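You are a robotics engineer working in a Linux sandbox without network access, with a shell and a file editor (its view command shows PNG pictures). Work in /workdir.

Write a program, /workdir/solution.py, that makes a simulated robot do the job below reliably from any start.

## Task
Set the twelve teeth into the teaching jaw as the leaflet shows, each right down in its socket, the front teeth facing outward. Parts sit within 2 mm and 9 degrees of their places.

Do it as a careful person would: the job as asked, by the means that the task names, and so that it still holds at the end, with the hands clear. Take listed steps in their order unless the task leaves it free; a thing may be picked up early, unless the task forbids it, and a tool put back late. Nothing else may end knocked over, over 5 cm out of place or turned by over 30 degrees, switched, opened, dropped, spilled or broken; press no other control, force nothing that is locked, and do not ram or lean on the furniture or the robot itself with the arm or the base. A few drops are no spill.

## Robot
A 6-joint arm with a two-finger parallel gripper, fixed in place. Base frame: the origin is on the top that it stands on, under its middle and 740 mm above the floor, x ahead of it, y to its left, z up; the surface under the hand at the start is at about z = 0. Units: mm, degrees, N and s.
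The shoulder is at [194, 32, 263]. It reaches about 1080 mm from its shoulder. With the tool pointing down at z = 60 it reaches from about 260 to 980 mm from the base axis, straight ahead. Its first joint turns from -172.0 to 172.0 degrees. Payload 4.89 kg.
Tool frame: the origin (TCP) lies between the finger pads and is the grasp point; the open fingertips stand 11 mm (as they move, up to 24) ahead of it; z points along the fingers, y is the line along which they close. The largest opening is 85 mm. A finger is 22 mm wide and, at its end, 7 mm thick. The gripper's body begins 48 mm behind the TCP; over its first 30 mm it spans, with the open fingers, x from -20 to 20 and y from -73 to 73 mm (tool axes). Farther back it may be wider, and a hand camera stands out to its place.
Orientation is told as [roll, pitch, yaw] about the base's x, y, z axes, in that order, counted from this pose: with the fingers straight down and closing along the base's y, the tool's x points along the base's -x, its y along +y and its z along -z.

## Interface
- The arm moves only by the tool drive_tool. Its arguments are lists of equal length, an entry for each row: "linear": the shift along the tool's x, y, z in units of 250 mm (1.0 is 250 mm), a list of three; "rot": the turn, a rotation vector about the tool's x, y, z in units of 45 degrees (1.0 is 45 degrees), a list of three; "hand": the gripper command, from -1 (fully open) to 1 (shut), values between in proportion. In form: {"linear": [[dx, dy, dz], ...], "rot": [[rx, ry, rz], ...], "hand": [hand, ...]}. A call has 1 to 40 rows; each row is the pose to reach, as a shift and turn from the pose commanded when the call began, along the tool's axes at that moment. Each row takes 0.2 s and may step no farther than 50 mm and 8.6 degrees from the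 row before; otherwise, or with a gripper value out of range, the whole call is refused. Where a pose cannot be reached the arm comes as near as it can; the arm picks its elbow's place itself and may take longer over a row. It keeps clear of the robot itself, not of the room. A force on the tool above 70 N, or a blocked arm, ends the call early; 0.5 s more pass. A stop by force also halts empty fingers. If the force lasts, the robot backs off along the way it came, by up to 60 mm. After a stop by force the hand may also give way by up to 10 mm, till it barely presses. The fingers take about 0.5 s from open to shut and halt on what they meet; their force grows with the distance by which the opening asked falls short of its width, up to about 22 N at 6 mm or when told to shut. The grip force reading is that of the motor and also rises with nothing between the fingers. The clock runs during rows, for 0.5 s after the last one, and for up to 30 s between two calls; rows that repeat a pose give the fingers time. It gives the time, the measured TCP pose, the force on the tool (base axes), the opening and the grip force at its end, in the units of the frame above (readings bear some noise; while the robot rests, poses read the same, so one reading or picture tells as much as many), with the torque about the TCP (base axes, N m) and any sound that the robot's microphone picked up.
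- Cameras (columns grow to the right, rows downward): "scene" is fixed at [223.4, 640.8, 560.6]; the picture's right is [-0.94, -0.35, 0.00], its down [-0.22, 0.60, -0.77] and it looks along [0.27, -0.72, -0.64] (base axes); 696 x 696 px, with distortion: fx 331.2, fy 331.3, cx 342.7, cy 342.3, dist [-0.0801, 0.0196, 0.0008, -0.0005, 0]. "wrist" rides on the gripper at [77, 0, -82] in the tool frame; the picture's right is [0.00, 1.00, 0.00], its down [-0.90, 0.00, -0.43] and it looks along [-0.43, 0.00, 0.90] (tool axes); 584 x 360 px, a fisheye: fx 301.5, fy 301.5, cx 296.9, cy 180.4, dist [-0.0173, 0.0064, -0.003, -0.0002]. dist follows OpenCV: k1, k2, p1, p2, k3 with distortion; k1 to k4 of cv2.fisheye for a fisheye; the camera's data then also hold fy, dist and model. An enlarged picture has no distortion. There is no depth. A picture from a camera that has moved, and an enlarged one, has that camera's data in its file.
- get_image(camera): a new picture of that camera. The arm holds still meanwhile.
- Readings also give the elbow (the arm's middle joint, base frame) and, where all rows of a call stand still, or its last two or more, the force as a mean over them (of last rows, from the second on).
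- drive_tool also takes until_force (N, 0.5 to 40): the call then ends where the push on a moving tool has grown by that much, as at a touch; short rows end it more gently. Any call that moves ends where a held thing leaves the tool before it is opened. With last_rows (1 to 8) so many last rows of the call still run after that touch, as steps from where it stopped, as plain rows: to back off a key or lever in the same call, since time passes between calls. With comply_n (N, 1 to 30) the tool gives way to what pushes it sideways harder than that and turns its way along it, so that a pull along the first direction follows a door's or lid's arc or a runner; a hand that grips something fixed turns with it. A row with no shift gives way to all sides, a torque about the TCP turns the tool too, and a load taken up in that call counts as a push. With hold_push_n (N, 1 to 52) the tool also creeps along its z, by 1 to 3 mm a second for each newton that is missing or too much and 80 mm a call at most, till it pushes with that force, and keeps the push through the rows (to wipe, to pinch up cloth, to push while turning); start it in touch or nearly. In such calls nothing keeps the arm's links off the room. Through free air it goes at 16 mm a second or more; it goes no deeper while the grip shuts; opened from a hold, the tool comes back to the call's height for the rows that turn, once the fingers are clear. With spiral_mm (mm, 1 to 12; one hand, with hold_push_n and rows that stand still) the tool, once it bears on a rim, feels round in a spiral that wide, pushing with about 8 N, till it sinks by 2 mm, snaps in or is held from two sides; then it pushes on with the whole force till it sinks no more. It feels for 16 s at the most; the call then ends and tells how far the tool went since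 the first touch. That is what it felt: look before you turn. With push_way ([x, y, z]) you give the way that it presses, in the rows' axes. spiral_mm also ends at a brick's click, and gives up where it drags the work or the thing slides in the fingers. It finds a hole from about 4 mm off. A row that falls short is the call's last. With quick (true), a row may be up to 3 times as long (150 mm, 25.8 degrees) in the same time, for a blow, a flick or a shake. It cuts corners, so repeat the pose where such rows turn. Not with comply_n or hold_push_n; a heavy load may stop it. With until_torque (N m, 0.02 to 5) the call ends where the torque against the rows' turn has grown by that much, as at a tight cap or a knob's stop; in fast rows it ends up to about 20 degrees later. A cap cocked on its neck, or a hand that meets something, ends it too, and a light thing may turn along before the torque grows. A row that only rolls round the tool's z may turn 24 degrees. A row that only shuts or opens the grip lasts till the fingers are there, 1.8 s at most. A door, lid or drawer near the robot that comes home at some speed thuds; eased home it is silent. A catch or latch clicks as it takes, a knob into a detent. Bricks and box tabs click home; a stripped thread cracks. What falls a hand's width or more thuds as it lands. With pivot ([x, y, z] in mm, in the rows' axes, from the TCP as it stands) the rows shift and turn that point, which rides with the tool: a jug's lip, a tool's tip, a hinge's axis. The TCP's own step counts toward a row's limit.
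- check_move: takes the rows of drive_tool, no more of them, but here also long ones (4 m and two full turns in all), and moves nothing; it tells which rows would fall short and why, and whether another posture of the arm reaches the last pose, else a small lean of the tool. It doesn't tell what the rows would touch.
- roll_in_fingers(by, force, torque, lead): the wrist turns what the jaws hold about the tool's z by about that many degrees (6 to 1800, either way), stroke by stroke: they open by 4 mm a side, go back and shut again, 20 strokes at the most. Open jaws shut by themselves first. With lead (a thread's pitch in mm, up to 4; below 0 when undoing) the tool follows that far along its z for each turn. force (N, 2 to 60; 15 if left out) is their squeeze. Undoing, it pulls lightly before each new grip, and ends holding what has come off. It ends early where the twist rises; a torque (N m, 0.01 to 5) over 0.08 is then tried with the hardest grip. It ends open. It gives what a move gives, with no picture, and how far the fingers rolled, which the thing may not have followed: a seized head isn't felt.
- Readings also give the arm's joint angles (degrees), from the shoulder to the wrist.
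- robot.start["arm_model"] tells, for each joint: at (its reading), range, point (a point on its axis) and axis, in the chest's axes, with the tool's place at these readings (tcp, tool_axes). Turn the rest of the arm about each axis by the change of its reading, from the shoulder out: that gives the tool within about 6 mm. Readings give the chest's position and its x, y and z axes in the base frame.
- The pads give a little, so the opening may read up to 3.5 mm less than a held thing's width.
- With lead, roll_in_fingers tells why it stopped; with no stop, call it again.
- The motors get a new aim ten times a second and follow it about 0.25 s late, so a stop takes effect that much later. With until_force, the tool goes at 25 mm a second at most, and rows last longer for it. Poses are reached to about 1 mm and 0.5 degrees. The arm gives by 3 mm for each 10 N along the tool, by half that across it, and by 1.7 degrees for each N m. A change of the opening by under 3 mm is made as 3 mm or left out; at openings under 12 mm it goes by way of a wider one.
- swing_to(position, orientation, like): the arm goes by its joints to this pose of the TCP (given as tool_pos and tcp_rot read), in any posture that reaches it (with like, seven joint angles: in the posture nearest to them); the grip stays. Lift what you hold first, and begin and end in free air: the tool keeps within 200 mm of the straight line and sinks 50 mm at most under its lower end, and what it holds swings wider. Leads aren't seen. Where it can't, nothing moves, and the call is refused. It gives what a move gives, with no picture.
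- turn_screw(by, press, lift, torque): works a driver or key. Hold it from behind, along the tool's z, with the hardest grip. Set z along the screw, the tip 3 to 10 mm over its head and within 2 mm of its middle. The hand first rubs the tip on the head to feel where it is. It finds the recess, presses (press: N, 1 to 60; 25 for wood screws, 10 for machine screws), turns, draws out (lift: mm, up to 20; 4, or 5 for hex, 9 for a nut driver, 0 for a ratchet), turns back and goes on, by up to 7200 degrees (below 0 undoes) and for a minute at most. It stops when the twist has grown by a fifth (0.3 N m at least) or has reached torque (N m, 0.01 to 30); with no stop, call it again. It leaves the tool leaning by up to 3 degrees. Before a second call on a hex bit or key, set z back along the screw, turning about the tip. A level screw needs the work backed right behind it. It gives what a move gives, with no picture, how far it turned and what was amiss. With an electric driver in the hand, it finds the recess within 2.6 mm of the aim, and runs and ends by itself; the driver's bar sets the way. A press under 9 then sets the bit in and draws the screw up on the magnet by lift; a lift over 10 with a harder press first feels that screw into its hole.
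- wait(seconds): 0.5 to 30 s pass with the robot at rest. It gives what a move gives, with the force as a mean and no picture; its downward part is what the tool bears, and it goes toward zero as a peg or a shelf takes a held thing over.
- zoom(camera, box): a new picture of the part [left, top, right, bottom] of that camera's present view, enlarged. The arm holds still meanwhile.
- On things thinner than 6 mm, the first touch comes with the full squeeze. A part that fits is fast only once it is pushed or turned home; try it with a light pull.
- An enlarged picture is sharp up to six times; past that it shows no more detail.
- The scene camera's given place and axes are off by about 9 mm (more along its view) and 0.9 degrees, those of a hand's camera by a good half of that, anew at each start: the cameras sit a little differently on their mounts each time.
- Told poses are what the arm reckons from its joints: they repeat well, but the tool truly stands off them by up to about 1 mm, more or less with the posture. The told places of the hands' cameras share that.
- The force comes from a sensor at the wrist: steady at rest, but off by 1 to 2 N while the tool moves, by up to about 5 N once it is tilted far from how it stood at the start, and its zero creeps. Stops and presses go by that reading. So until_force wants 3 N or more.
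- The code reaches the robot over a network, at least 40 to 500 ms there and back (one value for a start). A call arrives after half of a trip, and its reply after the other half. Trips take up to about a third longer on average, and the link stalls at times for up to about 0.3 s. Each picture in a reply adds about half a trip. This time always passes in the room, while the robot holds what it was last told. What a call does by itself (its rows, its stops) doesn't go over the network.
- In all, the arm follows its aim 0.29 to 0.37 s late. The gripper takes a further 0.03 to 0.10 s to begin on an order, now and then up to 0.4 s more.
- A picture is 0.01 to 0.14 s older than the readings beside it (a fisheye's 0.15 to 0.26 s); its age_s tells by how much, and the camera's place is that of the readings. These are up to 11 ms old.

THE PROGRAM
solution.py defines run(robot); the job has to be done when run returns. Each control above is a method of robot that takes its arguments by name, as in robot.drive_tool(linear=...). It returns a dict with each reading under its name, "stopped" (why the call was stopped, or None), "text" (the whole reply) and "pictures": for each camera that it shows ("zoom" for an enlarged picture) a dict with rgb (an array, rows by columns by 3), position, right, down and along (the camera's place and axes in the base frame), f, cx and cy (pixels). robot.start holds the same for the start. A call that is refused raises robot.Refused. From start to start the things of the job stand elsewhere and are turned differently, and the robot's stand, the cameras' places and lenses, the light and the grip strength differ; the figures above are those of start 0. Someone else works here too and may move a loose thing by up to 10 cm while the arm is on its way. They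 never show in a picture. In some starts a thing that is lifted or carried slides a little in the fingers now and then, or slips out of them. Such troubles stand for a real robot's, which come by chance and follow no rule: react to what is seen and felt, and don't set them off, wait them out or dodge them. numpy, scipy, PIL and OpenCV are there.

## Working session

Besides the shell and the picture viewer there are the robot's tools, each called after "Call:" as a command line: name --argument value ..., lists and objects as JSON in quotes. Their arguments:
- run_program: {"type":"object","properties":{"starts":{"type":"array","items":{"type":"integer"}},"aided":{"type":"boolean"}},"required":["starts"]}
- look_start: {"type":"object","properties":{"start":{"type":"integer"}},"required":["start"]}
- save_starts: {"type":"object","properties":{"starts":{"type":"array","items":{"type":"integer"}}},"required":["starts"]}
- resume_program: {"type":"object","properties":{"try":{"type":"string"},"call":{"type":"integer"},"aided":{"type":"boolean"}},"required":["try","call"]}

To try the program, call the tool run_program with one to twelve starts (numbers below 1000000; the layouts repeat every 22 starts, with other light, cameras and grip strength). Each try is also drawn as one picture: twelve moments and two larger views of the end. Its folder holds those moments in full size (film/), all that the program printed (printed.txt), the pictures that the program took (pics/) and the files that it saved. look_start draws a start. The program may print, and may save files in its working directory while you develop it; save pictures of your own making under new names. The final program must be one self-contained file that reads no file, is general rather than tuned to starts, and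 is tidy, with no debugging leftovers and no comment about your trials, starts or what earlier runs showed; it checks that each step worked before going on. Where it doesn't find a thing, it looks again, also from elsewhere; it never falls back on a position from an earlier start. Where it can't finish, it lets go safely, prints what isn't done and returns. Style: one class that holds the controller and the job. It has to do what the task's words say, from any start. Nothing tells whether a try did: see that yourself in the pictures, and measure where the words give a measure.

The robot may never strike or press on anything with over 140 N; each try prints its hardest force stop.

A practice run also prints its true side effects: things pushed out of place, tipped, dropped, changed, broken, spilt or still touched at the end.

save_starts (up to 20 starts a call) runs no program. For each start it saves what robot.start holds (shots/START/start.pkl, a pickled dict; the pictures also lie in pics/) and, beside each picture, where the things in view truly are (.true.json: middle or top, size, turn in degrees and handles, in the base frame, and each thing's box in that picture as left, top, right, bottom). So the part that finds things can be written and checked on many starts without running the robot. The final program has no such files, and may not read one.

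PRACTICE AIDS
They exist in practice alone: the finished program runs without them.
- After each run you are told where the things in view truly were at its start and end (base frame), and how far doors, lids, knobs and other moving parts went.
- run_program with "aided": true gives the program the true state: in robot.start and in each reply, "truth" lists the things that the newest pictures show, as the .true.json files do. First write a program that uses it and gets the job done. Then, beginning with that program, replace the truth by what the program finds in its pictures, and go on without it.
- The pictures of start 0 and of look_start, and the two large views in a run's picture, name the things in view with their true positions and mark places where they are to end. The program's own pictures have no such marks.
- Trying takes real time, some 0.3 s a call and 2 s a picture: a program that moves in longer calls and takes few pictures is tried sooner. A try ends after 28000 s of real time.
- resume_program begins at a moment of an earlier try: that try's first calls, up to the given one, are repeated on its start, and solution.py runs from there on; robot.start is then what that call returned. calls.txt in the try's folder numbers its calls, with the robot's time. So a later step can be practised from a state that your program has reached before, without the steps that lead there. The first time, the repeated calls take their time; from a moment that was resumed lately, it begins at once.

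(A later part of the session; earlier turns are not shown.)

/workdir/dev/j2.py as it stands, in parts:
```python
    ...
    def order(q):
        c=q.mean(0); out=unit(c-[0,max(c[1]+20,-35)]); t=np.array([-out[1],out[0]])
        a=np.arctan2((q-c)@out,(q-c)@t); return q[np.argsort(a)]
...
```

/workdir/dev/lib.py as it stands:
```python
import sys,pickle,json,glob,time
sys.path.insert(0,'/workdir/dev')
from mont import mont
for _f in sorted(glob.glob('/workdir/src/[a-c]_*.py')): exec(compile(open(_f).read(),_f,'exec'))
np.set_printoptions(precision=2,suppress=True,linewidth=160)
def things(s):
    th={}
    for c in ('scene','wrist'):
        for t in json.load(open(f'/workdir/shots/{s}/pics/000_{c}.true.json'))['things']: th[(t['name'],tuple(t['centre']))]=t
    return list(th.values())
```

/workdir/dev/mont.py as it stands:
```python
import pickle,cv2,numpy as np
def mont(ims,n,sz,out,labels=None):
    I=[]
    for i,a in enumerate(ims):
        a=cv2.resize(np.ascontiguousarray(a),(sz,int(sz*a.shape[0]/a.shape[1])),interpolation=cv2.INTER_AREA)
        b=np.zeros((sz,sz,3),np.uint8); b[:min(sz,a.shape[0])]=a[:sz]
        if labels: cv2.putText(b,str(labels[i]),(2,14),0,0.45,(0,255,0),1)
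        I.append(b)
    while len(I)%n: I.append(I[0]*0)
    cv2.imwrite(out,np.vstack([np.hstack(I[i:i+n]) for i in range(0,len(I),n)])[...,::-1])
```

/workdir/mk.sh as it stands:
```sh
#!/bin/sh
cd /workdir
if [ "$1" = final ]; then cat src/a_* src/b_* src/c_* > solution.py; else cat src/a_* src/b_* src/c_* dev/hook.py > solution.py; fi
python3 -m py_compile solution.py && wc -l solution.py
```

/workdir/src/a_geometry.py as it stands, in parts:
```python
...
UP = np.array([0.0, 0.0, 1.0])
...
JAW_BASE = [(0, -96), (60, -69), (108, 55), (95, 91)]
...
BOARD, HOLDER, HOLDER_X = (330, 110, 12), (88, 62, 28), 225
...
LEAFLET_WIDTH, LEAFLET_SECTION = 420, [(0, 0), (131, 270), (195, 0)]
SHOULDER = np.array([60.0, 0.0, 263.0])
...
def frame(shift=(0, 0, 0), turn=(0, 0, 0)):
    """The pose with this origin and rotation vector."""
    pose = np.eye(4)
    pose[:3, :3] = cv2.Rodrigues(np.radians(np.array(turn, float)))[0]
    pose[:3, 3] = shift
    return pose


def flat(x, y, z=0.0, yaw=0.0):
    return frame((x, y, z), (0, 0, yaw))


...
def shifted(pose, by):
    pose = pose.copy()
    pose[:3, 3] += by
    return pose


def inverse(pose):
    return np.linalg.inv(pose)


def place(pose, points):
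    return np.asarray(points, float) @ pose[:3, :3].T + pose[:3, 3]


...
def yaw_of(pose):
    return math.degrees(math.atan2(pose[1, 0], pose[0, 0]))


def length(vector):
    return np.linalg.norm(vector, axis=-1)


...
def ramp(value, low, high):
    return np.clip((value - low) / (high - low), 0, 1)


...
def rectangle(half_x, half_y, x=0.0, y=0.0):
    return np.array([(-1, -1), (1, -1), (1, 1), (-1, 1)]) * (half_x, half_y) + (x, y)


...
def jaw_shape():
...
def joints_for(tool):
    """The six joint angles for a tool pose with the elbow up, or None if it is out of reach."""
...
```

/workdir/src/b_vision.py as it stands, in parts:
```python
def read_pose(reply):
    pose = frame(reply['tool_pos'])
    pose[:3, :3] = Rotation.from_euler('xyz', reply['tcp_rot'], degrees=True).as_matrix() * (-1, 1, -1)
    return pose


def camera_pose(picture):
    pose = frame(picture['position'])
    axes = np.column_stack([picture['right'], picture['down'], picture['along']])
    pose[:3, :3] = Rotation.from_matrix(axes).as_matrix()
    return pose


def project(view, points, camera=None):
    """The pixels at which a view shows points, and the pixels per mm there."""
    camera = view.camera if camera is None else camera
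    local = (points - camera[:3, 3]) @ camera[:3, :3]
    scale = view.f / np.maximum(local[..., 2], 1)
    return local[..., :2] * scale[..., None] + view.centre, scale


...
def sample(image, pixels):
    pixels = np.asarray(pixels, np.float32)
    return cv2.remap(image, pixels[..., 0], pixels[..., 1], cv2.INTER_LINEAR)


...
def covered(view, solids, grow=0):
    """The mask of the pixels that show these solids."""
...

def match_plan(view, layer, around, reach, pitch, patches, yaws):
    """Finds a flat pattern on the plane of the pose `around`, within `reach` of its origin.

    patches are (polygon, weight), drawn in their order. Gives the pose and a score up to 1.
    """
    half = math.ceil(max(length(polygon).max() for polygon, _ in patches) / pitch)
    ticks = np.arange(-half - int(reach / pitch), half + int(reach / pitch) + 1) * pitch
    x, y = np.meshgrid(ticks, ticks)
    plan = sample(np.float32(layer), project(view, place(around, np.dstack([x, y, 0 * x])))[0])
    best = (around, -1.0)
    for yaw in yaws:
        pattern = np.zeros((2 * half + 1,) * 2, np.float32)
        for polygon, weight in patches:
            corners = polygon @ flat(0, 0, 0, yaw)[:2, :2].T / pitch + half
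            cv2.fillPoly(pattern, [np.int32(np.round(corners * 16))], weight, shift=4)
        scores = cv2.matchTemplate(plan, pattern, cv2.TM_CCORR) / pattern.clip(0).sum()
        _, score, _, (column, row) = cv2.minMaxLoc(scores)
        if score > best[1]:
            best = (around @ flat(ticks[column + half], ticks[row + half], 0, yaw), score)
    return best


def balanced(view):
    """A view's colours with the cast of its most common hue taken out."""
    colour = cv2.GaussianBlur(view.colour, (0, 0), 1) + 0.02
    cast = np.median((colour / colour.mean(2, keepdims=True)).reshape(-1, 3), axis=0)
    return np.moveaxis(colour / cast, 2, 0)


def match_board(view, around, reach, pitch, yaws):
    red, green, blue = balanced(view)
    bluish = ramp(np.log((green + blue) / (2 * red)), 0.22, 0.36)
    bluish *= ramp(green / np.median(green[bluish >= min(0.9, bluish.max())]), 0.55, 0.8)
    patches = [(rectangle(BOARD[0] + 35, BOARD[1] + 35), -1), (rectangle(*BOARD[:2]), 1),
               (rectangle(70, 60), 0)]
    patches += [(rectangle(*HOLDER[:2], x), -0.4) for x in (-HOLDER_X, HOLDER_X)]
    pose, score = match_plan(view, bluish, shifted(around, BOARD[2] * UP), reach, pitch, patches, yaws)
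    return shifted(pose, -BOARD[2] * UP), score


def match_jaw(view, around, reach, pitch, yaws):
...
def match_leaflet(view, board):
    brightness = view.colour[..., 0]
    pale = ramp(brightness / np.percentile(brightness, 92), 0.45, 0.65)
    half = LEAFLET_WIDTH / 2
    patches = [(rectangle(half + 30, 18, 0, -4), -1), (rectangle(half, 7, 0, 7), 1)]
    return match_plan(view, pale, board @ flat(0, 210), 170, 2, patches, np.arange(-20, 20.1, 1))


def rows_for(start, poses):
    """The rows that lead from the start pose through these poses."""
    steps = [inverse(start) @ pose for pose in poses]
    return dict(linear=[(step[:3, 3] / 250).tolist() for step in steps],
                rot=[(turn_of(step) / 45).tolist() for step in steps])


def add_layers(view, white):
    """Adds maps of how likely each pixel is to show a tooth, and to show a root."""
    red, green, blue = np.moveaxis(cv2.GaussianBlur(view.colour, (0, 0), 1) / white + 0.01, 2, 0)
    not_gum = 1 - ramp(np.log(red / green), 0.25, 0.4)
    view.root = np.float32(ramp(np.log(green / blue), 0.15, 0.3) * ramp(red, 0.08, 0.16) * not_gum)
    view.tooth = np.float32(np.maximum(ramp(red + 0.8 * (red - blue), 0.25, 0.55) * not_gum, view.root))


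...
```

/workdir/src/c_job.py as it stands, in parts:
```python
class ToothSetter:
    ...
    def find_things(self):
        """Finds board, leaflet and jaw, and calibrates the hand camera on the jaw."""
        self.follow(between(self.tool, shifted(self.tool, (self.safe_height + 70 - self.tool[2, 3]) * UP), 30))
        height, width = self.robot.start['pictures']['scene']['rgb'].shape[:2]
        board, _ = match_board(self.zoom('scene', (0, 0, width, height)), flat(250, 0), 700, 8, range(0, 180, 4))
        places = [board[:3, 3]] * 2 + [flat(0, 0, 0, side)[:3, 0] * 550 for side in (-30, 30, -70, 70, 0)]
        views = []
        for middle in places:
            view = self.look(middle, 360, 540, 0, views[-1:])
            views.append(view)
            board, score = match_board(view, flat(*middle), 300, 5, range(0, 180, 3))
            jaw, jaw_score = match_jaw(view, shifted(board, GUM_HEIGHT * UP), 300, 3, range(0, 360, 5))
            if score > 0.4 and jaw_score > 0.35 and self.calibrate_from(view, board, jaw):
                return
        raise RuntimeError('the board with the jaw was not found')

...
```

```bash
cd /workdir; sed -i 's/flat(250, 0), 700, 8/flat(700, 0), 700, 8/' src/c_job.py; ./mk.sh
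```

```text
1077 solution.py
```

Call:
run_program --starts '[3]' --aided true

```text
start 3: the program ran to its end; ended at 17 s after 9 calls; force stops 0; side effects: none; picture: runs/010_start3/film.png
truly, at the start (base frame, mm): teaching jaw middle [204.0, -466.0, 43.0], turned -72.0 degrees; model incisor middle [168.0, -269.0, 36.0], turned -84.0 degrees; model incisor middle [401.0, -366.0, 24.0], turned 34.0 degrees; model incisor middle [352.0, -233.0, 36.0], turned 172.0 degrees; model incisor middle [337.0, -279.0, 36.0], turned 0.0 degrees; model canine middle [407.0, -705.0, 9.0], turned -72.0 degrees; model canine middle [322.0, -834.0, 27.0], turned -44.0 degrees; model premolar middle [371.0, -419.0, 34.0], turned -177.0 degrees; model premolar middle [172.0, -231.0, 34.0], turned -80.0 degrees; model premolar middle [404.0, -539.0, 22.0], turned -133.0 degrees; model premolar middle [138.0, -665.0, 8.0], turned -106.0 degrees; model molar middle [169.0, -88.0, 13.0], turned 34.0 degrees; model molar middle [395.0, -767.0, 22.0], turned 0.0 degrees; leaflet middle [544.0, -543.0, 133.0], turned -91.0 degrees
truly, at the end (base frame, mm): teaching jaw middle [204.0, -466.0, 43.0], turned -72.0 degrees; model incisor middle [168.0, -269.0, 36.0], turned -84.0 degrees; model incisor middle [401.0, -366.0, 24.0], turned 34.0 degrees; model incisor middle [352.0, -233.0, 36.0], turned 172.0 degrees; model incisor middle [337.0, -279.0, 36.0], turned 0.0 degrees; model canine middle [407.0, -705.0, 9.0], turned -72.0 degrees; model canine middle [322.0, -834.0, 27.0], turned -44.0 degrees; model premolar middle [371.0, -419.0, 34.0], turned -177.0 degrees; model premolar middle [172.0, -231.0, 34.0], turned -80.0 degrees; model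 premolar middle [404.0, -539.0, 22.0], turned -133.0 degrees; model premolar middle [138.0, -665.0, 8.0], turned -106.0 degrees; model molar middle [169.0, -88.0, 13.0], turned 34.0 degrees; model molar middle [395.0, -767.0, 22.0], turned 0.0 degrees
Traceback (most recent call last):
  File "solution.py", line 1072, in run
    job.run()
    ~~~~~~~^^
  File "solution.py", line 1040, in run
    self.find_things()
    ~~~~~~~~~~~~~~~~^^
  File "solution.py", line 894, in find_things
    view = self.look(middle, 360, 540, 0, views[-1:])
  File "solution.py", line 880, in look
    self.follow(way)
    ~~~~~~~~~~~^^^^^
  File "solution.py", line 828, in follow
    raise RuntimeError(f'the arm stopped on its way: {stop}')
RuntimeError: the arm stopped on its way: stopped in row 18: the arm was blocked; the commanded pose is now the measured one

calls 10 cpu 1 teeth 0
```

```bash
cd /workdir; wc -l src/*; python3 - <<'EOF'
exec(open('/workdir/dev/lib.py').read())
D=pickle.load(open('runs/010_start3/log.pkl','rb'))
for n,k,o in D['log']:
    print(n,len(k.get('hand',[])),k.get('box'),o.get('tool_pos'),o.get('tcp_rot'),o.get('joint angles'),o.get('stopped'),o.get('time_s'))
print(D['log'][-1][2]['text'])
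print(D['log'][2][2].keys())
T=read_pose(D['log'][-2][2]) if 'tool_pos' in D['log'][-2][2] else read_pose(D['log'][-3][2])
k=D['log'][-1][1]
for l,r in zip(k['linear'],k['rot']):
    P=T@frame(np.array(l)*250,np.array(r)*45); print(P[:3,3],joints_for(P))
EOF
```

```text
  434 src/a_geometry.py
  300 src/b_vision.py
  313 src/c_job.py
 1047 total
start 0 None [539.5, -186.6, 329.5] [0.0, 0.0, 0.1] [-36.4, 3.0, 0.0, 104.2, 107.2, 90.0, -36.4] None 0.0
drive_tool 2 None [539.4, -186.6, 380.3] [-0.1, -0.1, 0.1] [-36.4, 1.3, 0.0, 98.3, 99.7, 90.0, -36.4] None 1.2
zoom 0 [0, 0, 696, 696] None None None None None
drive_tool 18 None [293.7, -464.6, 433.3] [0.1, 25.7, 0.2] [-67.4, 9.3, 0.0, 82.5, 81.4, 113.6, -65.4] None 6.1
zoom 0 [120, 3, 474, 358] None None None None None
drive_tool 5 None [294.8, -463.7, 433.4] [0.1, 25.7, -0.3] [-67.3, 9.4, 0.0, 82.4, 81.1, 113.5, -64.7] None 8.6
zoom 0 [119, 3, 473, 357] None None None None None
drive_tool 10 None [401.2, -302.0, 427.6] [0.4, 10.5, 20.1] [-53.2, -4.2, 0.0, 96.4, 88.8, 99.9, -73.0] None 12.1
zoom 0 [118, 2, 472, 357] None None None None None
drive_tool 20 None [562.3, 68.6, 434.1] [4.1, 18.1, 21.0] [-5.4, 11.0, 0.0, 76.9, 69.9, 94.3, -25.1] stopped in row 18: the arm was blocked; the commanded pose is now the measured one 17.0
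time_s: 17.0
tool_pos: [562.3, 68.6, 434.1]
tcp_rot: [4.1, 18.1, 21.0]
ft_force: [0.8, -0.6, 0.3]
ft_torque: [0.12, 0.1, -0.01]
opening: 85.3
grasp_force: 0.1
joint angles: [-5.4, 11.0, 0.0, 76.9, 69.9, 94.3, -25.1]
elbow: [142.0, -1.1, 680.0]
joints allow a turn about the tool's z of: [200.0, -150.0]
the wrist leant on something, up to 71 N
chest position: [-0.1, 0.1, 263.0]
chest axes: [[1.0, 0.0, 0.0001], [0.0, 1.0, 0.0001], [-0.0001, -0.0001, 1.0]]
stops so far: 1
stopped in row 18: the arm was blocked; the commanded pose is now the measured one
dict_keys(['stopped', 'text', '0.92 times; it has an f, cx and cy of its own', 'truth', 'pictures'])
[ 401.2 -302.   427.6] [-53.19  -4.18  96.42  88.8   99.94 -72.96]
[ 430.53 -274.84  428.75] [-48.43  -2.63  94.43  86.88  99.31 -68.2 ]
[ 457.61 -244.82  429.79] [-43.66  -1.07  92.43  84.96  98.69 -63.44]
[ 482.17 -212.13  430.7 ] [-38.9    0.48  90.43  83.03  98.07 -58.69]
[ 503.93 -177.    431.51] [-34.14   2.04  88.43  81.11  97.45 -53.93]
[ 522.67 -139.67  432.19] [-29.37   3.6   86.43  79.19  96.83 -49.17]
[ 530.41 -120.03  432.48] [-26.98   4.32  85.49  78.23  96.54 -46.78]
[ 538.15 -100.4   432.77] [-24.61   5.15  84.43  77.26  96.21 -44.42]
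[544.17 -79.95 433.  ] [-22.21   5.87  83.5   76.31  95.92 -42.02]
[550.19 -59.5  433.24] [-19.84   6.71  82.43  75.34  95.59 -39.66]
[554.4  -38.39 433.41] [-17.45   7.43  81.5   74.39  95.3  -37.27]
[558.61 -17.27 433.59] [-15.08   8.27  80.43  73.42  94.97 -34.9 ]
[560.94   4.34 433.72] [-12.69   8.98  79.51  72.47  94.68 -32.51]
[563.27  25.96 433.84] [-10.31   9.82  78.43  71.49  94.35 -30.15]
[563.67  47.9  433.91] [ -7.92  10.53  77.51  70.55  94.06 -27.75]
[564.07  69.84 433.98] [ -5.55  11.38  76.43  69.57  93.73 -25.39]
[562.5   91.93 434.  ] [ -3.16  12.09  75.52  68.63  93.44 -23.  ]
[560.93 114.02 434.02] [ -0.79  12.93  74.43  67.65  93.11 -20.64]
[557.36 136.08 433.99] [  1.61  13.64  73.52  66.71  92.82 -18.24]
[553.8  158.14 433.96] [  3.98  14.49  72.43  65.72  92.49 -15.88]
```

View /workdir/runs/010_start3/film.png

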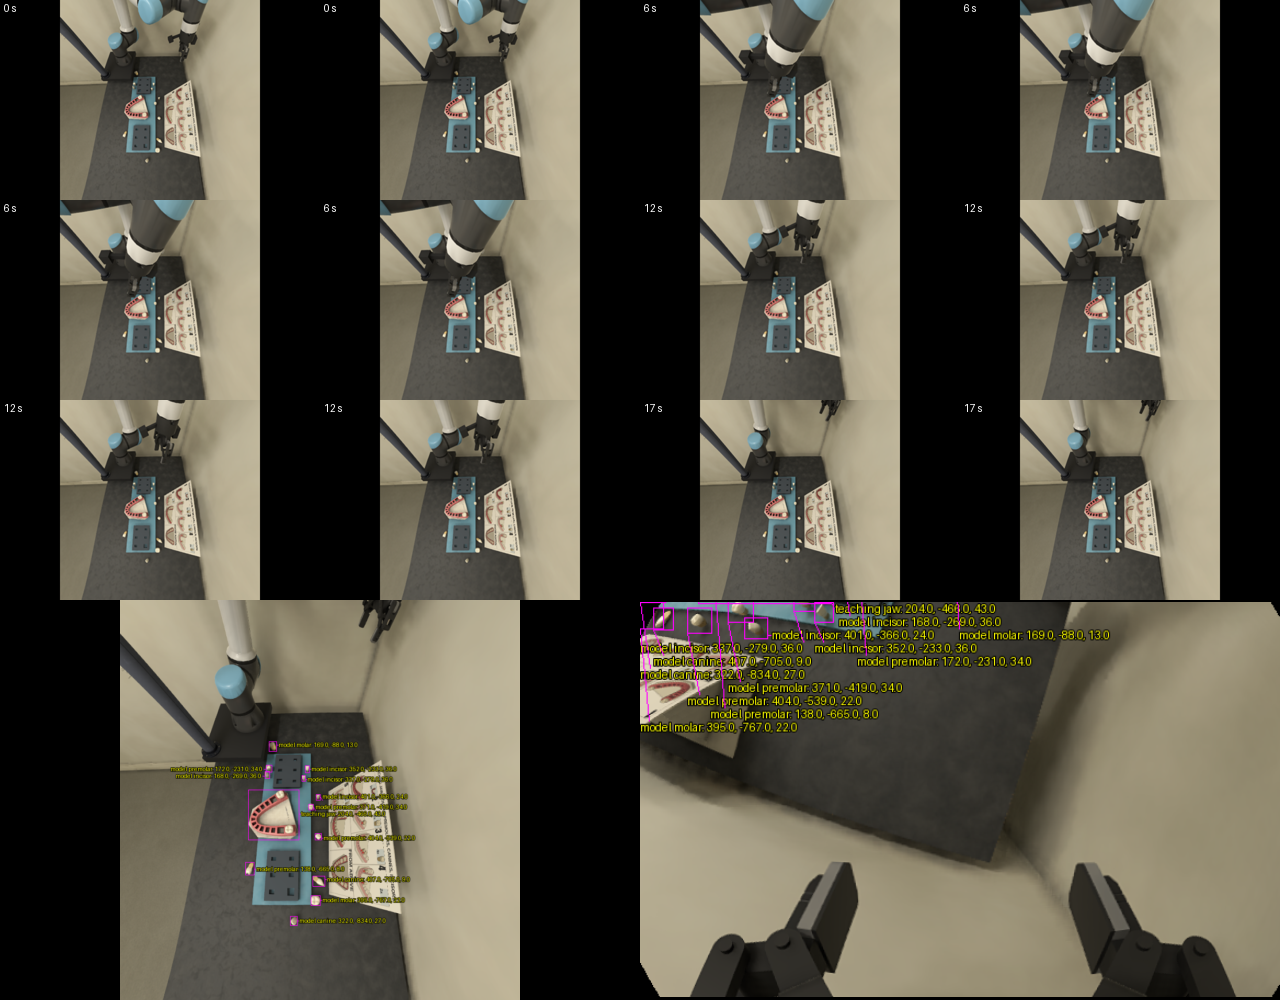

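```bash
cd /workdir; ls runs/010_start3/pics; cat >> dev/lib.py <<'EOF'
import os
def load(run):
    """log with the pictures put back"""
    d='/workdir/runs/'+run
    D=pickle.load(open(d+'/log.pkl','rb'))
    files=sorted(f for f in glob.glob(d+'/pics/*.png') if 'zoom' in f)
    D['zooms']=[o for n,k,o in D['log'] if n=='zoom']
    for o,f in zip(D['zooms'],files): o['file']=f
    return D
def rgb_of(o): return cv2.imread(o['file'])[...,::-1].copy()
def view_of(o,error=np.eye(4),white=None):
    p=o['pictures']['zoom']; told=camera_pose(p)
    v=Record(told=told,camera=told@error,f=p['f'],centre=np.array([p['cx'],p['cy']]),colour=cv2.GaussianBlur(np.float32(rgb_of(o))/255,(0,0),.8),hand=[])
    if white is not None: add_layers(v,white)
    return v
def u8(a,g=1):
    a=np.uint8(255*np.clip(a,0,1)**g); return np.ascontiguousarray(np.dstack([a]*3) if a.ndim==2 else a)
def dots(im,view,pts,col=(0,255,0),r=1):
    for p in project(view,pts)[0]:
        if abs(p).max()<1e4: cv2.circle(im,(int(round(p[0]*16)),int(round(p[1]*16))),int(r*16),col,-1,cv2.LINE_AA,4)
EOF
python3 - <<'EOF'
exec(open('/workdir/dev/lib.py').read())
D=load('010_start3'); ims=[]
for o in D['zooms'][:3]:
    v=view_of(o); 
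    b,s=match_board(v,flat(258,-464),300,5,range(0,180,3)); j,js=match_jaw(v,shifted(b,50*UP),300,3,range(0,360,5))
    print(b[:3,3],yaw_of(b),s,j[:3,3],yaw_of(j),js,[(l[:2,3],yaw_of(l),sc) for l,sc in (match_leaflet(v,w) for w in (b,b@flat(0,0,0,180)))])
    red,green,blue=balanced(v); ims+=[u8(v.colour),u8(np.log((green+blue)/2/red)),u8(np.log((v.colour[...,0]+.02)/(v.colour[...,1]+.02)))]
mont(ims,3,420,'m1.png')
EOF
```

```text
000_scene.json
000_scene.png
000_wrist.json
000_wrist.png
002_zoom.json
002_zoom.png
005_zoom.json
005_zoom.png
007_zoom.json
007_zoom.png
010_zoom.json
010_zoom.png
[ 263. -464.    0.] 90.0 0.5916433930397034 [ 206. -467.   50.] -75.0 0.09518773853778839 [(array([-117., -634.]), 92.0, 0.6176820993423462), (array([ 449., -540.]), -91.00000000000001, 0.8722962737083435)]
[ 263. -459.    0.] 90.0 0.5878999829292297 [ 212. -465.   50.] -70.00000000000001 0.15009286999702454 [(array([-105., -629.]), 92.0, 0.7007270455360413), (array([ 449., -469.]), -90.00000000000001, 0.7225607633590698)]
[ 263. -459.    0.] 90.0 0.5901137590408325 [ 212. -465.   50.] -70.00000000000001 0.164384126663208 [(array([-107., -603.]), 92.0, 0.7023308873176575), (array([ 449., -469.]), -90.00000000000001, 0.7184705138206482)]
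```

View /workdir/m1.png

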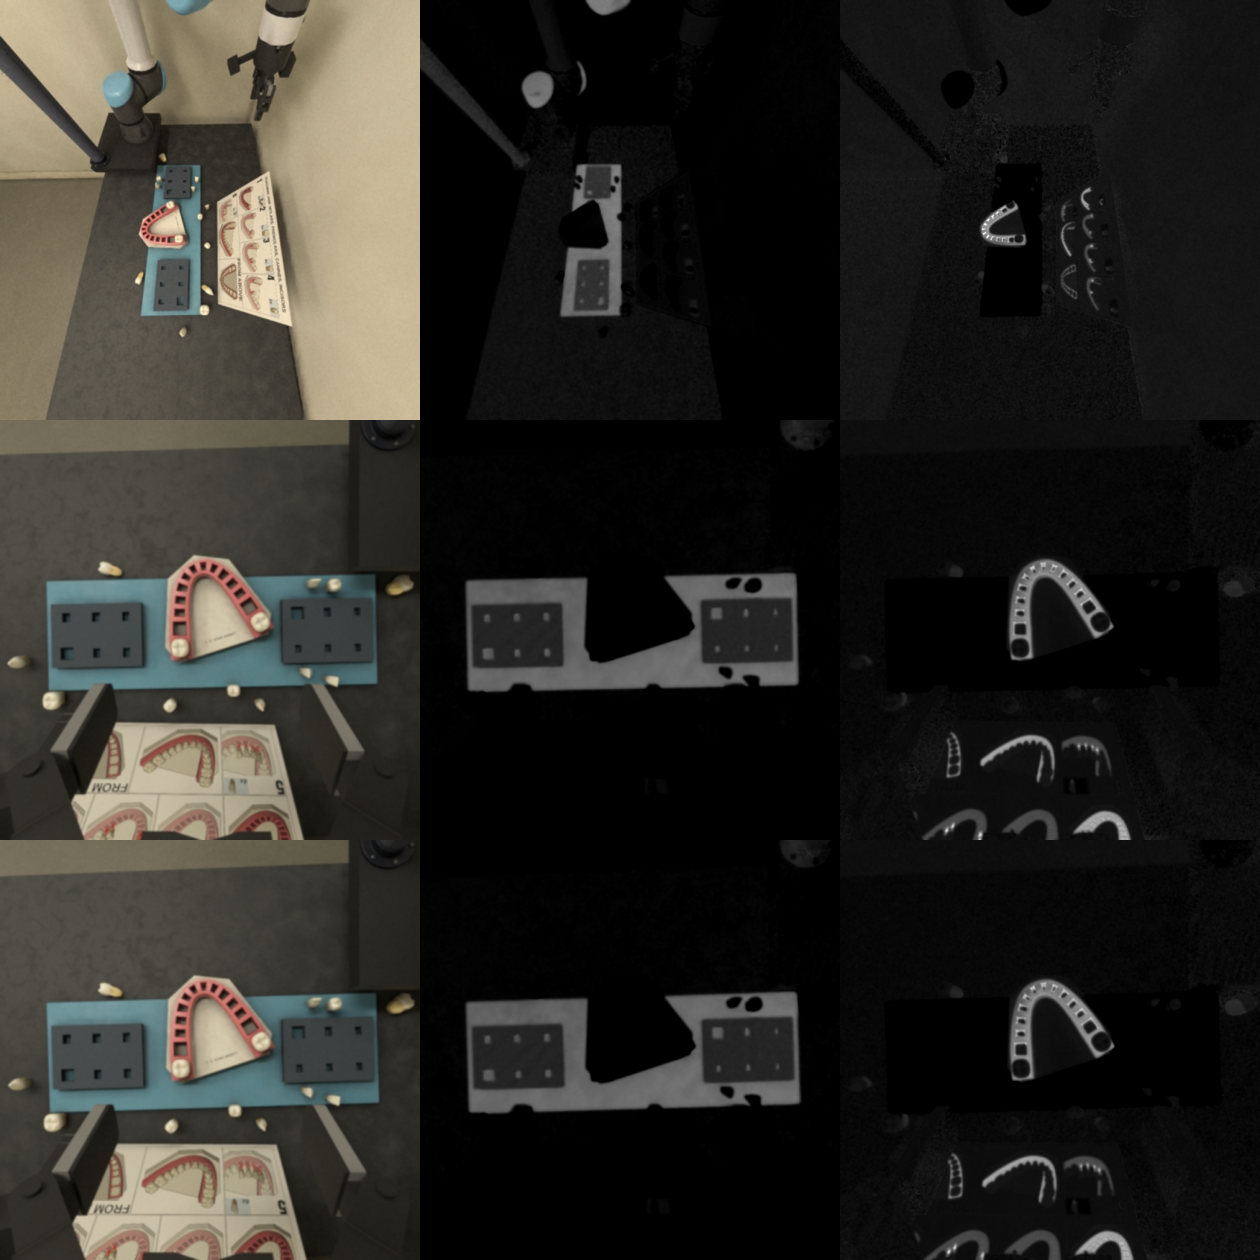

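```bash
cd /workdir; python3 - <<'EOF'
s=open('src/b_vision.py').read()
a=s.index('def match_plan('); b=s.index('def rows_for(')
s=s[:a]+'''def match_plan(views, layer, around, reach, pitch, patches, yaws):
    """Finds a flat pattern on the plane of the pose `around`, within `reach` of its origin.

    layer makes a map of a view; patches are (polygon, weight), drawn in their order.
    Gives the pose and a score up to 1.
    """
    half = math.ceil(max(length(polygon).max() for polygon, _ in patches) / pitch)
    ticks = np.arange(-half - int(reach / pitch), half + int(reach / pitch) + 1) * pitch
    x, y = np.meshgrid(ticks, ticks)
    plan = seen = 0
    for view in views:
        pixels = project(view, place(around, np.dstack([x, y, 0 * x])))[0]
        clear = np.float32(~covered(view, view.hand, 3))
        plan, seen = plan + sample(np.float32(layer(view)) * clear, pixels), seen + sample(clear, pixels)
    plan = plan / np.maximum(seen, 1)
    best = (around, -1.0)
    for yaw in yaws:
        pattern = np.zeros((2 * half + 1,) * 2, np.float32)
        for polygon, weight in patches:
            corners = polygon @ flat(0, 0, 0, yaw)[:2, :2].T / pitch + half
            cv2.fillPoly(pattern, [np.int32(np.round(corners * 16))], weight, shift=4)
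        scores = cv2.matchTemplate(plan, pattern, cv2.TM_CCORR) / pattern.clip(0).sum()
        _, score, _, (column, row) = cv2.minMaxLoc(scores)
        if score > best[1]:
            best = (around @ flat(ticks[column + half], ticks[row + half], 0, yaw), score)
    return best


def bluish(view):
    colour = cv2.GaussianBlur(view.colour, (0, 0), 1) + 0.02
    cast = np.median((colour / colour.mean(2, keepdims=True)).reshape(-1, 3), axis=0)
    red, green, blue = np.moveaxis(colour / cast, 2, 0)
    hue = ramp(np.log((green + blue) / (2 * red)), 0.22, 0.36)
    return hue * ramp(green / np.median(green[hue >= min(0.9, hue.max())]), 0.55, 0.8)


def pink(view):
    excess = view.colour[..., 0] - 1.2 * view.colour[..., 1]
    return ramp(excess / max(np.percentile(excess, 99.7), 0.03), 0.1, 0.75)


def pale(view):
    return ramp(view.colour[..., 0] / np.percentile(view.colour[..., 0], 97), 0.5, 0.7)


def match_board(views, around, reach, pitch, yaws):
    """The board's pose. Its two ends look the same; the robot stands on its side away from the leaflet."""
    patches = [(rectangle(BOARD[0] + 35, BOARD[1] + 35), -1), (rectangle(*BOARD[:2]), 1),
               (rectangle(70, 60), 0)]
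    patches += [(rectangle(*HOLDER[:2], x), -0.4) for x in (-HOLDER_X, HOLDER_X)]
    pose, score = match_plan(views, bluish, shifted(around, BOARD[2] * UP), reach, pitch, patches, yaws)
    return pose @ flat(0, 0, -BOARD[2], 180 * (place(inverse(pose), SHOULDER)[1] > 0)), score


def match_jaw(views, around, reach, pitch, yaws):
    shape = jaw_shape()
    patches = [(np.array(JAW_BASE + [(-x, y) for x, y in JAW_BASE[::-1]]) * 1.1, -0.4)]
    patches += [(cv2.convexHull(np.float32(body.corners[:, :2]))[:, 0], 1) for body in shape.gum]
    patches += [(socket.mouth, -0.5) for socket in shape.sockets]
    patches += [(rectangle(14, 14, *pose[:2, 3]), -0.5) for pose in shape.molars]
    return match_plan(views, pink, around, reach, pitch, patches, yaws)


def match_leaflet(views, board):
    half = LEAFLET_WIDTH / 2
    patches = [(rectangle(half + 30, 18, 0, -4), -1), (rectangle(half, 7, 0, 7), 1)]
    return match_plan(views, pale, board @ flat(-50, 190), 170, 2, patches, np.arange(-15, 15.1, 1))


'''+s[b:]
open('src/b_vision.py','w').write(s)
EOF
python3 - <<'EOF'
exec(open('/workdir/dev/lib.py').read())
for s in range(24):
    pic=pickle.load(open(f'shots/{s}/start.pkl','rb'))['pictures']['scene']
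    K=np.array([[pic['f'],0,pic['cx']],[0,pic['fy'],pic['cy']],[0,0,1]])
    im=cv2.undistort(pic['rgb'],K,np.array(pic['dist']))
    v=Record(camera=camera_pose(pic),f=pic['f'],centre=np.array([pic['cx'],pic['cy']]),colour=np.float32(im)/255,hand=[])
    b,sc=match_board([v],flat(700,0),700,8,range(0,180,4))
    j,js=match_jaw([v],shifted(b,50*UP),200,3,range(0,360,5))
    T=things(s); tb=[t for t in T if t['name']=='tooth board']; tj=[t for t in T if t['name']=='teaching jaw']; tl=[t for t in T if t['name']=='leaflet']
    print(s,b[:2,3],round(yaw_of(b)),round(sc,2),tb and (tb[0]['centre'][:2],tb[0]['yaw']),'base',place(inverse(b),SHOULDER)[:2].round(),'jaw',(j[:2,3]-tj[0]['centre'][:2]).round(),round((yaw_of(j)-tj[0]['yaw']+180)%360-180),round(js,2),tl and place(inverse(b),tl[0]['centre']).round())
D=load('010_start3')
for o in D['zooms'][:2]:
    v=view_of(o); b,s=match_board([v],flat(258,-464),300,5,range(0,180,3)); j,js=match_jaw([v],shifted(b,50*UP),300,3,range(0,360,5)); print(j[:3,3],yaw_of(j),js)
EOF
```

```text
0 [ 596. -176.] -164 0.43 [] base [ 467. -317.] jaw [164. -48.] -178 0.02 []
1 [ 412. -296.] 172 0.5 ([426.0, -302.0], 171.0) base [ 390. -244.] jaw [-16.  -3.] 1 0.41 []
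2 [ 564. -240.] -172 0.48 ([570.0, -208.0], -173.0) base [ 466. -308.] jaw [ 211. -147.] -142 0.05 [ -6. 262. 133.]
3 [ 260. -464.] -88 0.59 [] base [-471. -184.] jaw [2. 0.] -1 0.37 [ 89. 281. 133.]
4 [540. -80.] -168 0.58 ([537.0, -78.0], -166.0) base [ 453. -178.] jaw [-9. 13.] 3 0.13 []
5 [ 340. -440.] -80 0.57 ([351.0, -448.0], -80.0) base [-482. -199.] jaw [-3. -2.] 0 0.37 []
6 [ 244. -552.] -84 0.61 ([247.0, -568.0], -85.0) base [-568. -125.] jaw [6. 7.] -1 0.29 [-109.  305.  133.]
7 [ 524. -312.] 180 0.33 ([519.0, -324.0], 177.0) base [ 464. -312.] jaw [ 5. 22.] 3 0.11 [ 21. 266. 133.]
8 [500. 144.] -12 0.42 ([509.0, 147.0], -11.0) base [-400. -232.] jaw [-9. -5.] 2 0.16 [-59. 277. 133.]
9 [ 492. -216.] -44 0.43 ([503.0, -203.0], -43.0) base [-461. -145.] jaw [-13. -11.] -1 0.27 [-93. 318. 133.]
10 [ 564. -120.] -172 0.54 ([555.0, -107.0], 8.0) base [ 482. -189.] jaw [  5. -13.] 0 0.24 []
11 [604.  40.] -148 0.63 ([603.0, 46.0], -149.0) base [ 483. -254.] jaw [8. 6.] 4 0.07 []
12 [260. 536.] -96 0.55 ([272.0, 542.0], 85.0) base [ 554. -143.] jaw [-15.  -2.] -1 0.53 [  41. -296.  133.]
13 [ 532. -264.] 176 0.43 ([524.0, -272.0], 177.0) base [ 489. -230.] jaw [  7. -10.] 4 0.13 [ -6. 276. 133.]
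14 [ 476. -320.] 172 0.64 ([473.0, -319.0], 171.0) base [ 456. -259.] jaw [ 3. -7.] -2 0.39 [ 38. 295. 133.]
15 [ 468. -320.] 172 0.35 [] base [ 449. -260.] jaw [-9.  4.] 2 0.35 [-66. 263. 133.]
16 [ 532. -184.] -176 0.63 ([534.0, -179.0], -176.0) base [ 458. -216.] jaw [ -5. -15.] 1 0.38 [ -2. 310. 133.]
17 [ 404. -456.] -76 0.64 [] base [-526. -223.] jaw [-11.  -1.] 1 0.49 [ -50. -261.  133.]
18 [140. 544.] 56 0.55 ([136.0, 538.0], 54.0) base [-496. -238.] jaw [1. 8.] 3 0.42 [-55. 297. 133.]
19 [ 316. -472.] -80 0.58 ([322.0, -475.0], 100.0) base [-509. -170.] jaw [-7.  0.] 0 0.46 [  50. -279.  133.]
20 [ 452. -376.] 164 0.61 [] base [ 480. -253.] jaw [10. 24.] -1 0.46 [-57. 306. 133.]
21 [ 484. -312.] 176 0.64 [] base [ 445. -282.] jaw [-22. -20.] -4 0.18 []
22 [ 588. -136.] -164 0.48 ([588.0, -149.0], -166.0) base [ 470. -276.] jaw [-15.  -1.] 2 0.06 []
23 [ 436. -320.] 168 0.31 ([426.0, -302.0], 171.0) base [ 434. -235.] jaw [ 1. -1.] 2 0.13 [-35. 237. 133.]
[ 209. -467.   50.] -75.00000000000001 0.31831008195877075
[ 212. -465.   50.] -70.00000000000001 0.41634276509284973
```

```bash
cd /workdir; python3 - <<'EOF'
exec(open('/workdir/dev/lib.py').read())
ims=[]
for s in range(24):
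    pic=pickle.load(open(f'shots/{s}/start.pkl','rb'))['pictures']['scene']
    K=np.array([[pic['f'],0,pic['cx']],[0,pic['fy'],pic['cy']],[0,0,1]])
    im=cv2.undistort(pic['rgb'],K,np.array(pic['dist']))
    v=Record(camera=camera_pose(pic),f=pic['f'],centre=np.array([pic['cx'],pic['cy']]),colour=np.float32(im)/255,hand=[])
    b,sc=match_board([v],flat(700,0),700,8,range(0,180,4))
    if s in (10,12,17,19): b=b@flat(0,0,0,180)
    im=u8(v.colour,.7)
    for a,c,col in (((-650,395,0),(650,395,0),(255,0,0)),((-650,-390,0),(-650,395,0),(0,255,0)),((650,-390,0),(650,395,0),(0,0,255))):
        dots(im,v,place(b,np.linspace(a,c,30)),col,3)
    ims.append(im)
mont(ims[:12],4,400,'m1.png',list(range(12))); mont(ims[12:],4,400,'m2.png',list(range(12,24)))
EOF
```

```text
(no output)
```

View /workdir/m1.png

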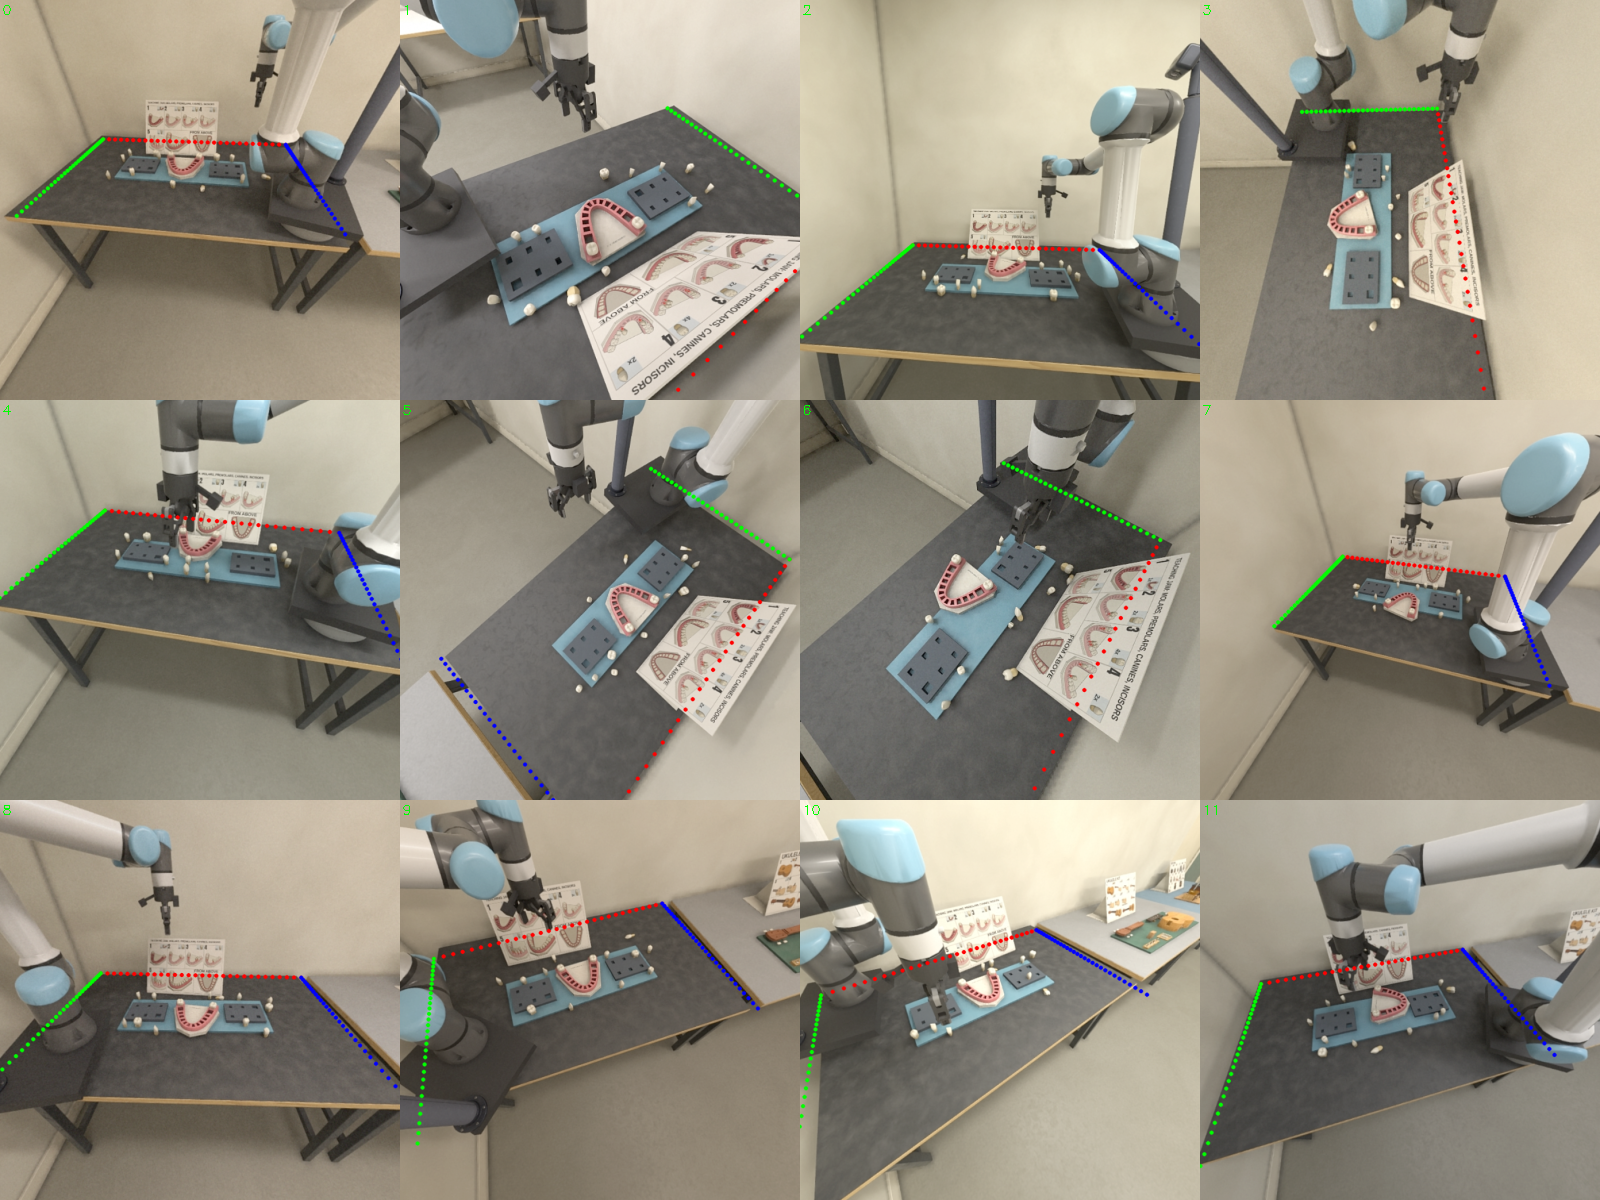

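View /workdir/m2.png

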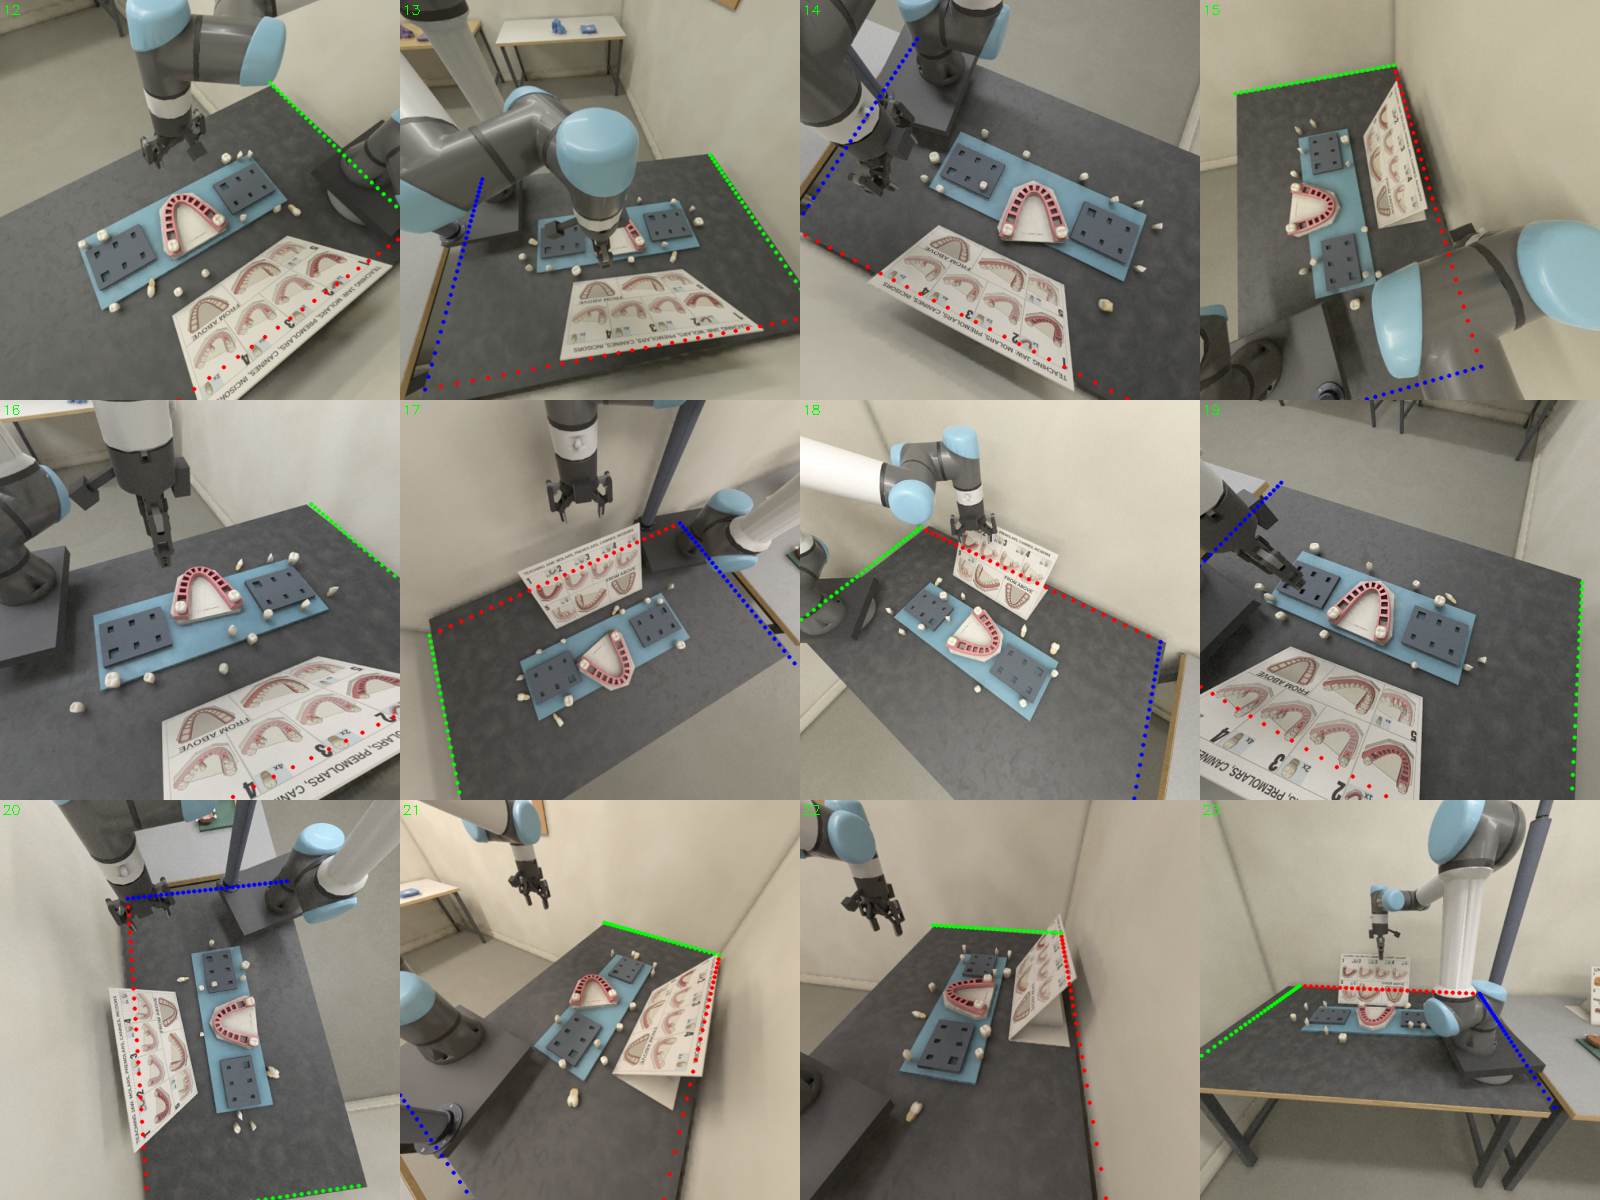

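```bash
cd /workdir; python3 - <<'EOF'
s=open('src/b_vision.py').read()
s=s.replace('''    ticks = np.arange(-half - int(reach / pitch), half + int(reach / pitch) + 1) * pitch
    x, y = np.meshgrid(ticks, ticks)
''','''    x, y = np.meshgrid(*(np.arange(-count, count + 1) * pitch
                         for count in half + np.broadcast_to(reach, 2) // pitch))
''')
s=s.replace("flat(ticks[column + half], ticks[row + half], 0, yaw)","flat(x[0, column + half], y[row + half, 0], 0, yaw)")
s=s.replace('''    """The board's pose. Its two ends look the same; the robot stands on its side away from the leaflet."""
''','')
s=s.replace("    return pose @ flat(0, 0, -BOARD[2], 180 * (place(inverse(pose), SHOULDER)[1] > 0)), score","    return shifted(pose, -BOARD[2] * UP), score")
s=s.replace('''def match_leaflet(views, board):
''','''def match_leaflet(views, board):
    """The board's two ends look the same: gives it the right way round, the leaflet's pose and a score."""
''')
s=s.replace('''    return match_plan(views, pale, board @ flat(-50, 190), 170, 2, patches, np.arange(-15, 15.1, 1))
''','''    return max(((way, *match_plan(views, pale, way @ flat(0, 210), (240, 90), 2, patches, range(-15, 16)))
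                for way in (board, board @ flat(0, 0, 0, 180))), key=lambda match: match[2])
''')
open('src/b_vision.py','w').write(s)
EOF
python3 - <<'EOF'
exec(open('/workdir/dev/lib.py').read())
ims=[]
for s in list(range(24))+[36]:
    pic=pickle.load(open(f'shots/{s}/start.pkl','rb'))['pictures']['scene']
    K=np.array([[pic['f'],0,pic['cx']],[0,pic['fy'],pic['cy']],[0,0,1]])
    im=cv2.undistort(pic['rgb'],K,np.array(pic['dist']))
    v=Record(camera=camera_pose(pic),f=pic['f'],centre=np.array([pic['cx'],pic['cy']]),colour=np.float32(im)/255,hand=[])
    b,sc=match_board([v],flat(700,0),700,8,range(0,180,4))
    b,sc=match_board([v],b,20,3,range(-4,5))
    half=210; patches = [(rectangle(half + 30, 18, 0, -4), -1), (rectangle(half, 7, 0, 7), 1)]
    S=[round(match_plan([v], pale, w @ flat(0, 210), (240, 90), 2, patches, range(-15, 16))[1],2) for w in (b,b@flat(0,0,0,180))]
    b,l,ls=match_leaflet([v],b)
    T=things(s); tl=[t for t in T if t['name']=='leaflet']
    print(s,S,(inverse(b)@l)[:2,3],tl and place(inverse(l),tl[0]['centre']).round())
    if s in (0,3,7,8,15,18,21,22):
        im=u8(v.colour,1.3)
        for x,col in ((-700,(255,0,0)),(-800,(0,255,0)),(-900,(0,0,255))):
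            dots(im,v,place(b,np.linspace((x,420,-740),(x,420,700),50)),col,1.5)
            dots(im,v,place(b,np.linspace((x,420,-740),(x,-600,-740),30)),col,1.5)
        ims.append(im)
mont(ims,4,480,'m1.png')
EOF
```

```text
0 [0.09, 0.39] [-76. 194.] []
1 [0.73, 0.12] [-38. 158.] []
2 [0.03, 0.24] [  2. 222.] [-17.  37. 133.]
3 [0.0, 0.88] [ 86. 184.] [ -5.  95. 133.]
4 [0.04, 0.27] [ 52. 200.] []
5 [0.09, 0.9] [-36. 188.] []
6 [0.15, 0.66] [-138.  200.] [ 23. 105. 133.]
7 [0.0, 0.6] [  0. 168.] [  9.  99. 133.]
8 [0.05, 0.65] [-64. 178.] [  9. 102. 133.]
9 [0.06, 0.83] [-92. 210.] [ -2. 112. 133.]
10 [0.68, 0.04] [172. 234.] []
11 [0.12, 0.53] [  0. 206.] []
12 [0.85, 0.15] [-56. 216.] [ 12.  83. 133.]
13 [0.88, 0.09] [-24. 176.] [ 17.  98. 133.]
14 [0.88, 0.11] [ 32. 194.] [ -0.  99. 133.]
15 [0.86, 0.02] [-72. 168.] [  5.  99. 133.]
16 [0.07, 0.75] [-10. 224.] [ 10.  86. 133.]
17 [0.87, 0.07] [ 58. 170.] [-13.  89. 133.]
18 [0.9, 0.13] [-64. 200.] [ -6.  88. 133.]
19 [0.86, 0.12] [-38. 188.] [  1.  95. 133.]
20 [0.87, 0.08] [-46. 190.] [  8. 118. 133.]
21 [0.87, 0.15] [ 44. 170.] []
22 [0.17, 0.86] [-56. 168.] []
23 [0.47, 0.08] [-76. 174.] [ 46.  63. 133.]
36 [0.87, 0.12] [ 30. 198.] []
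```

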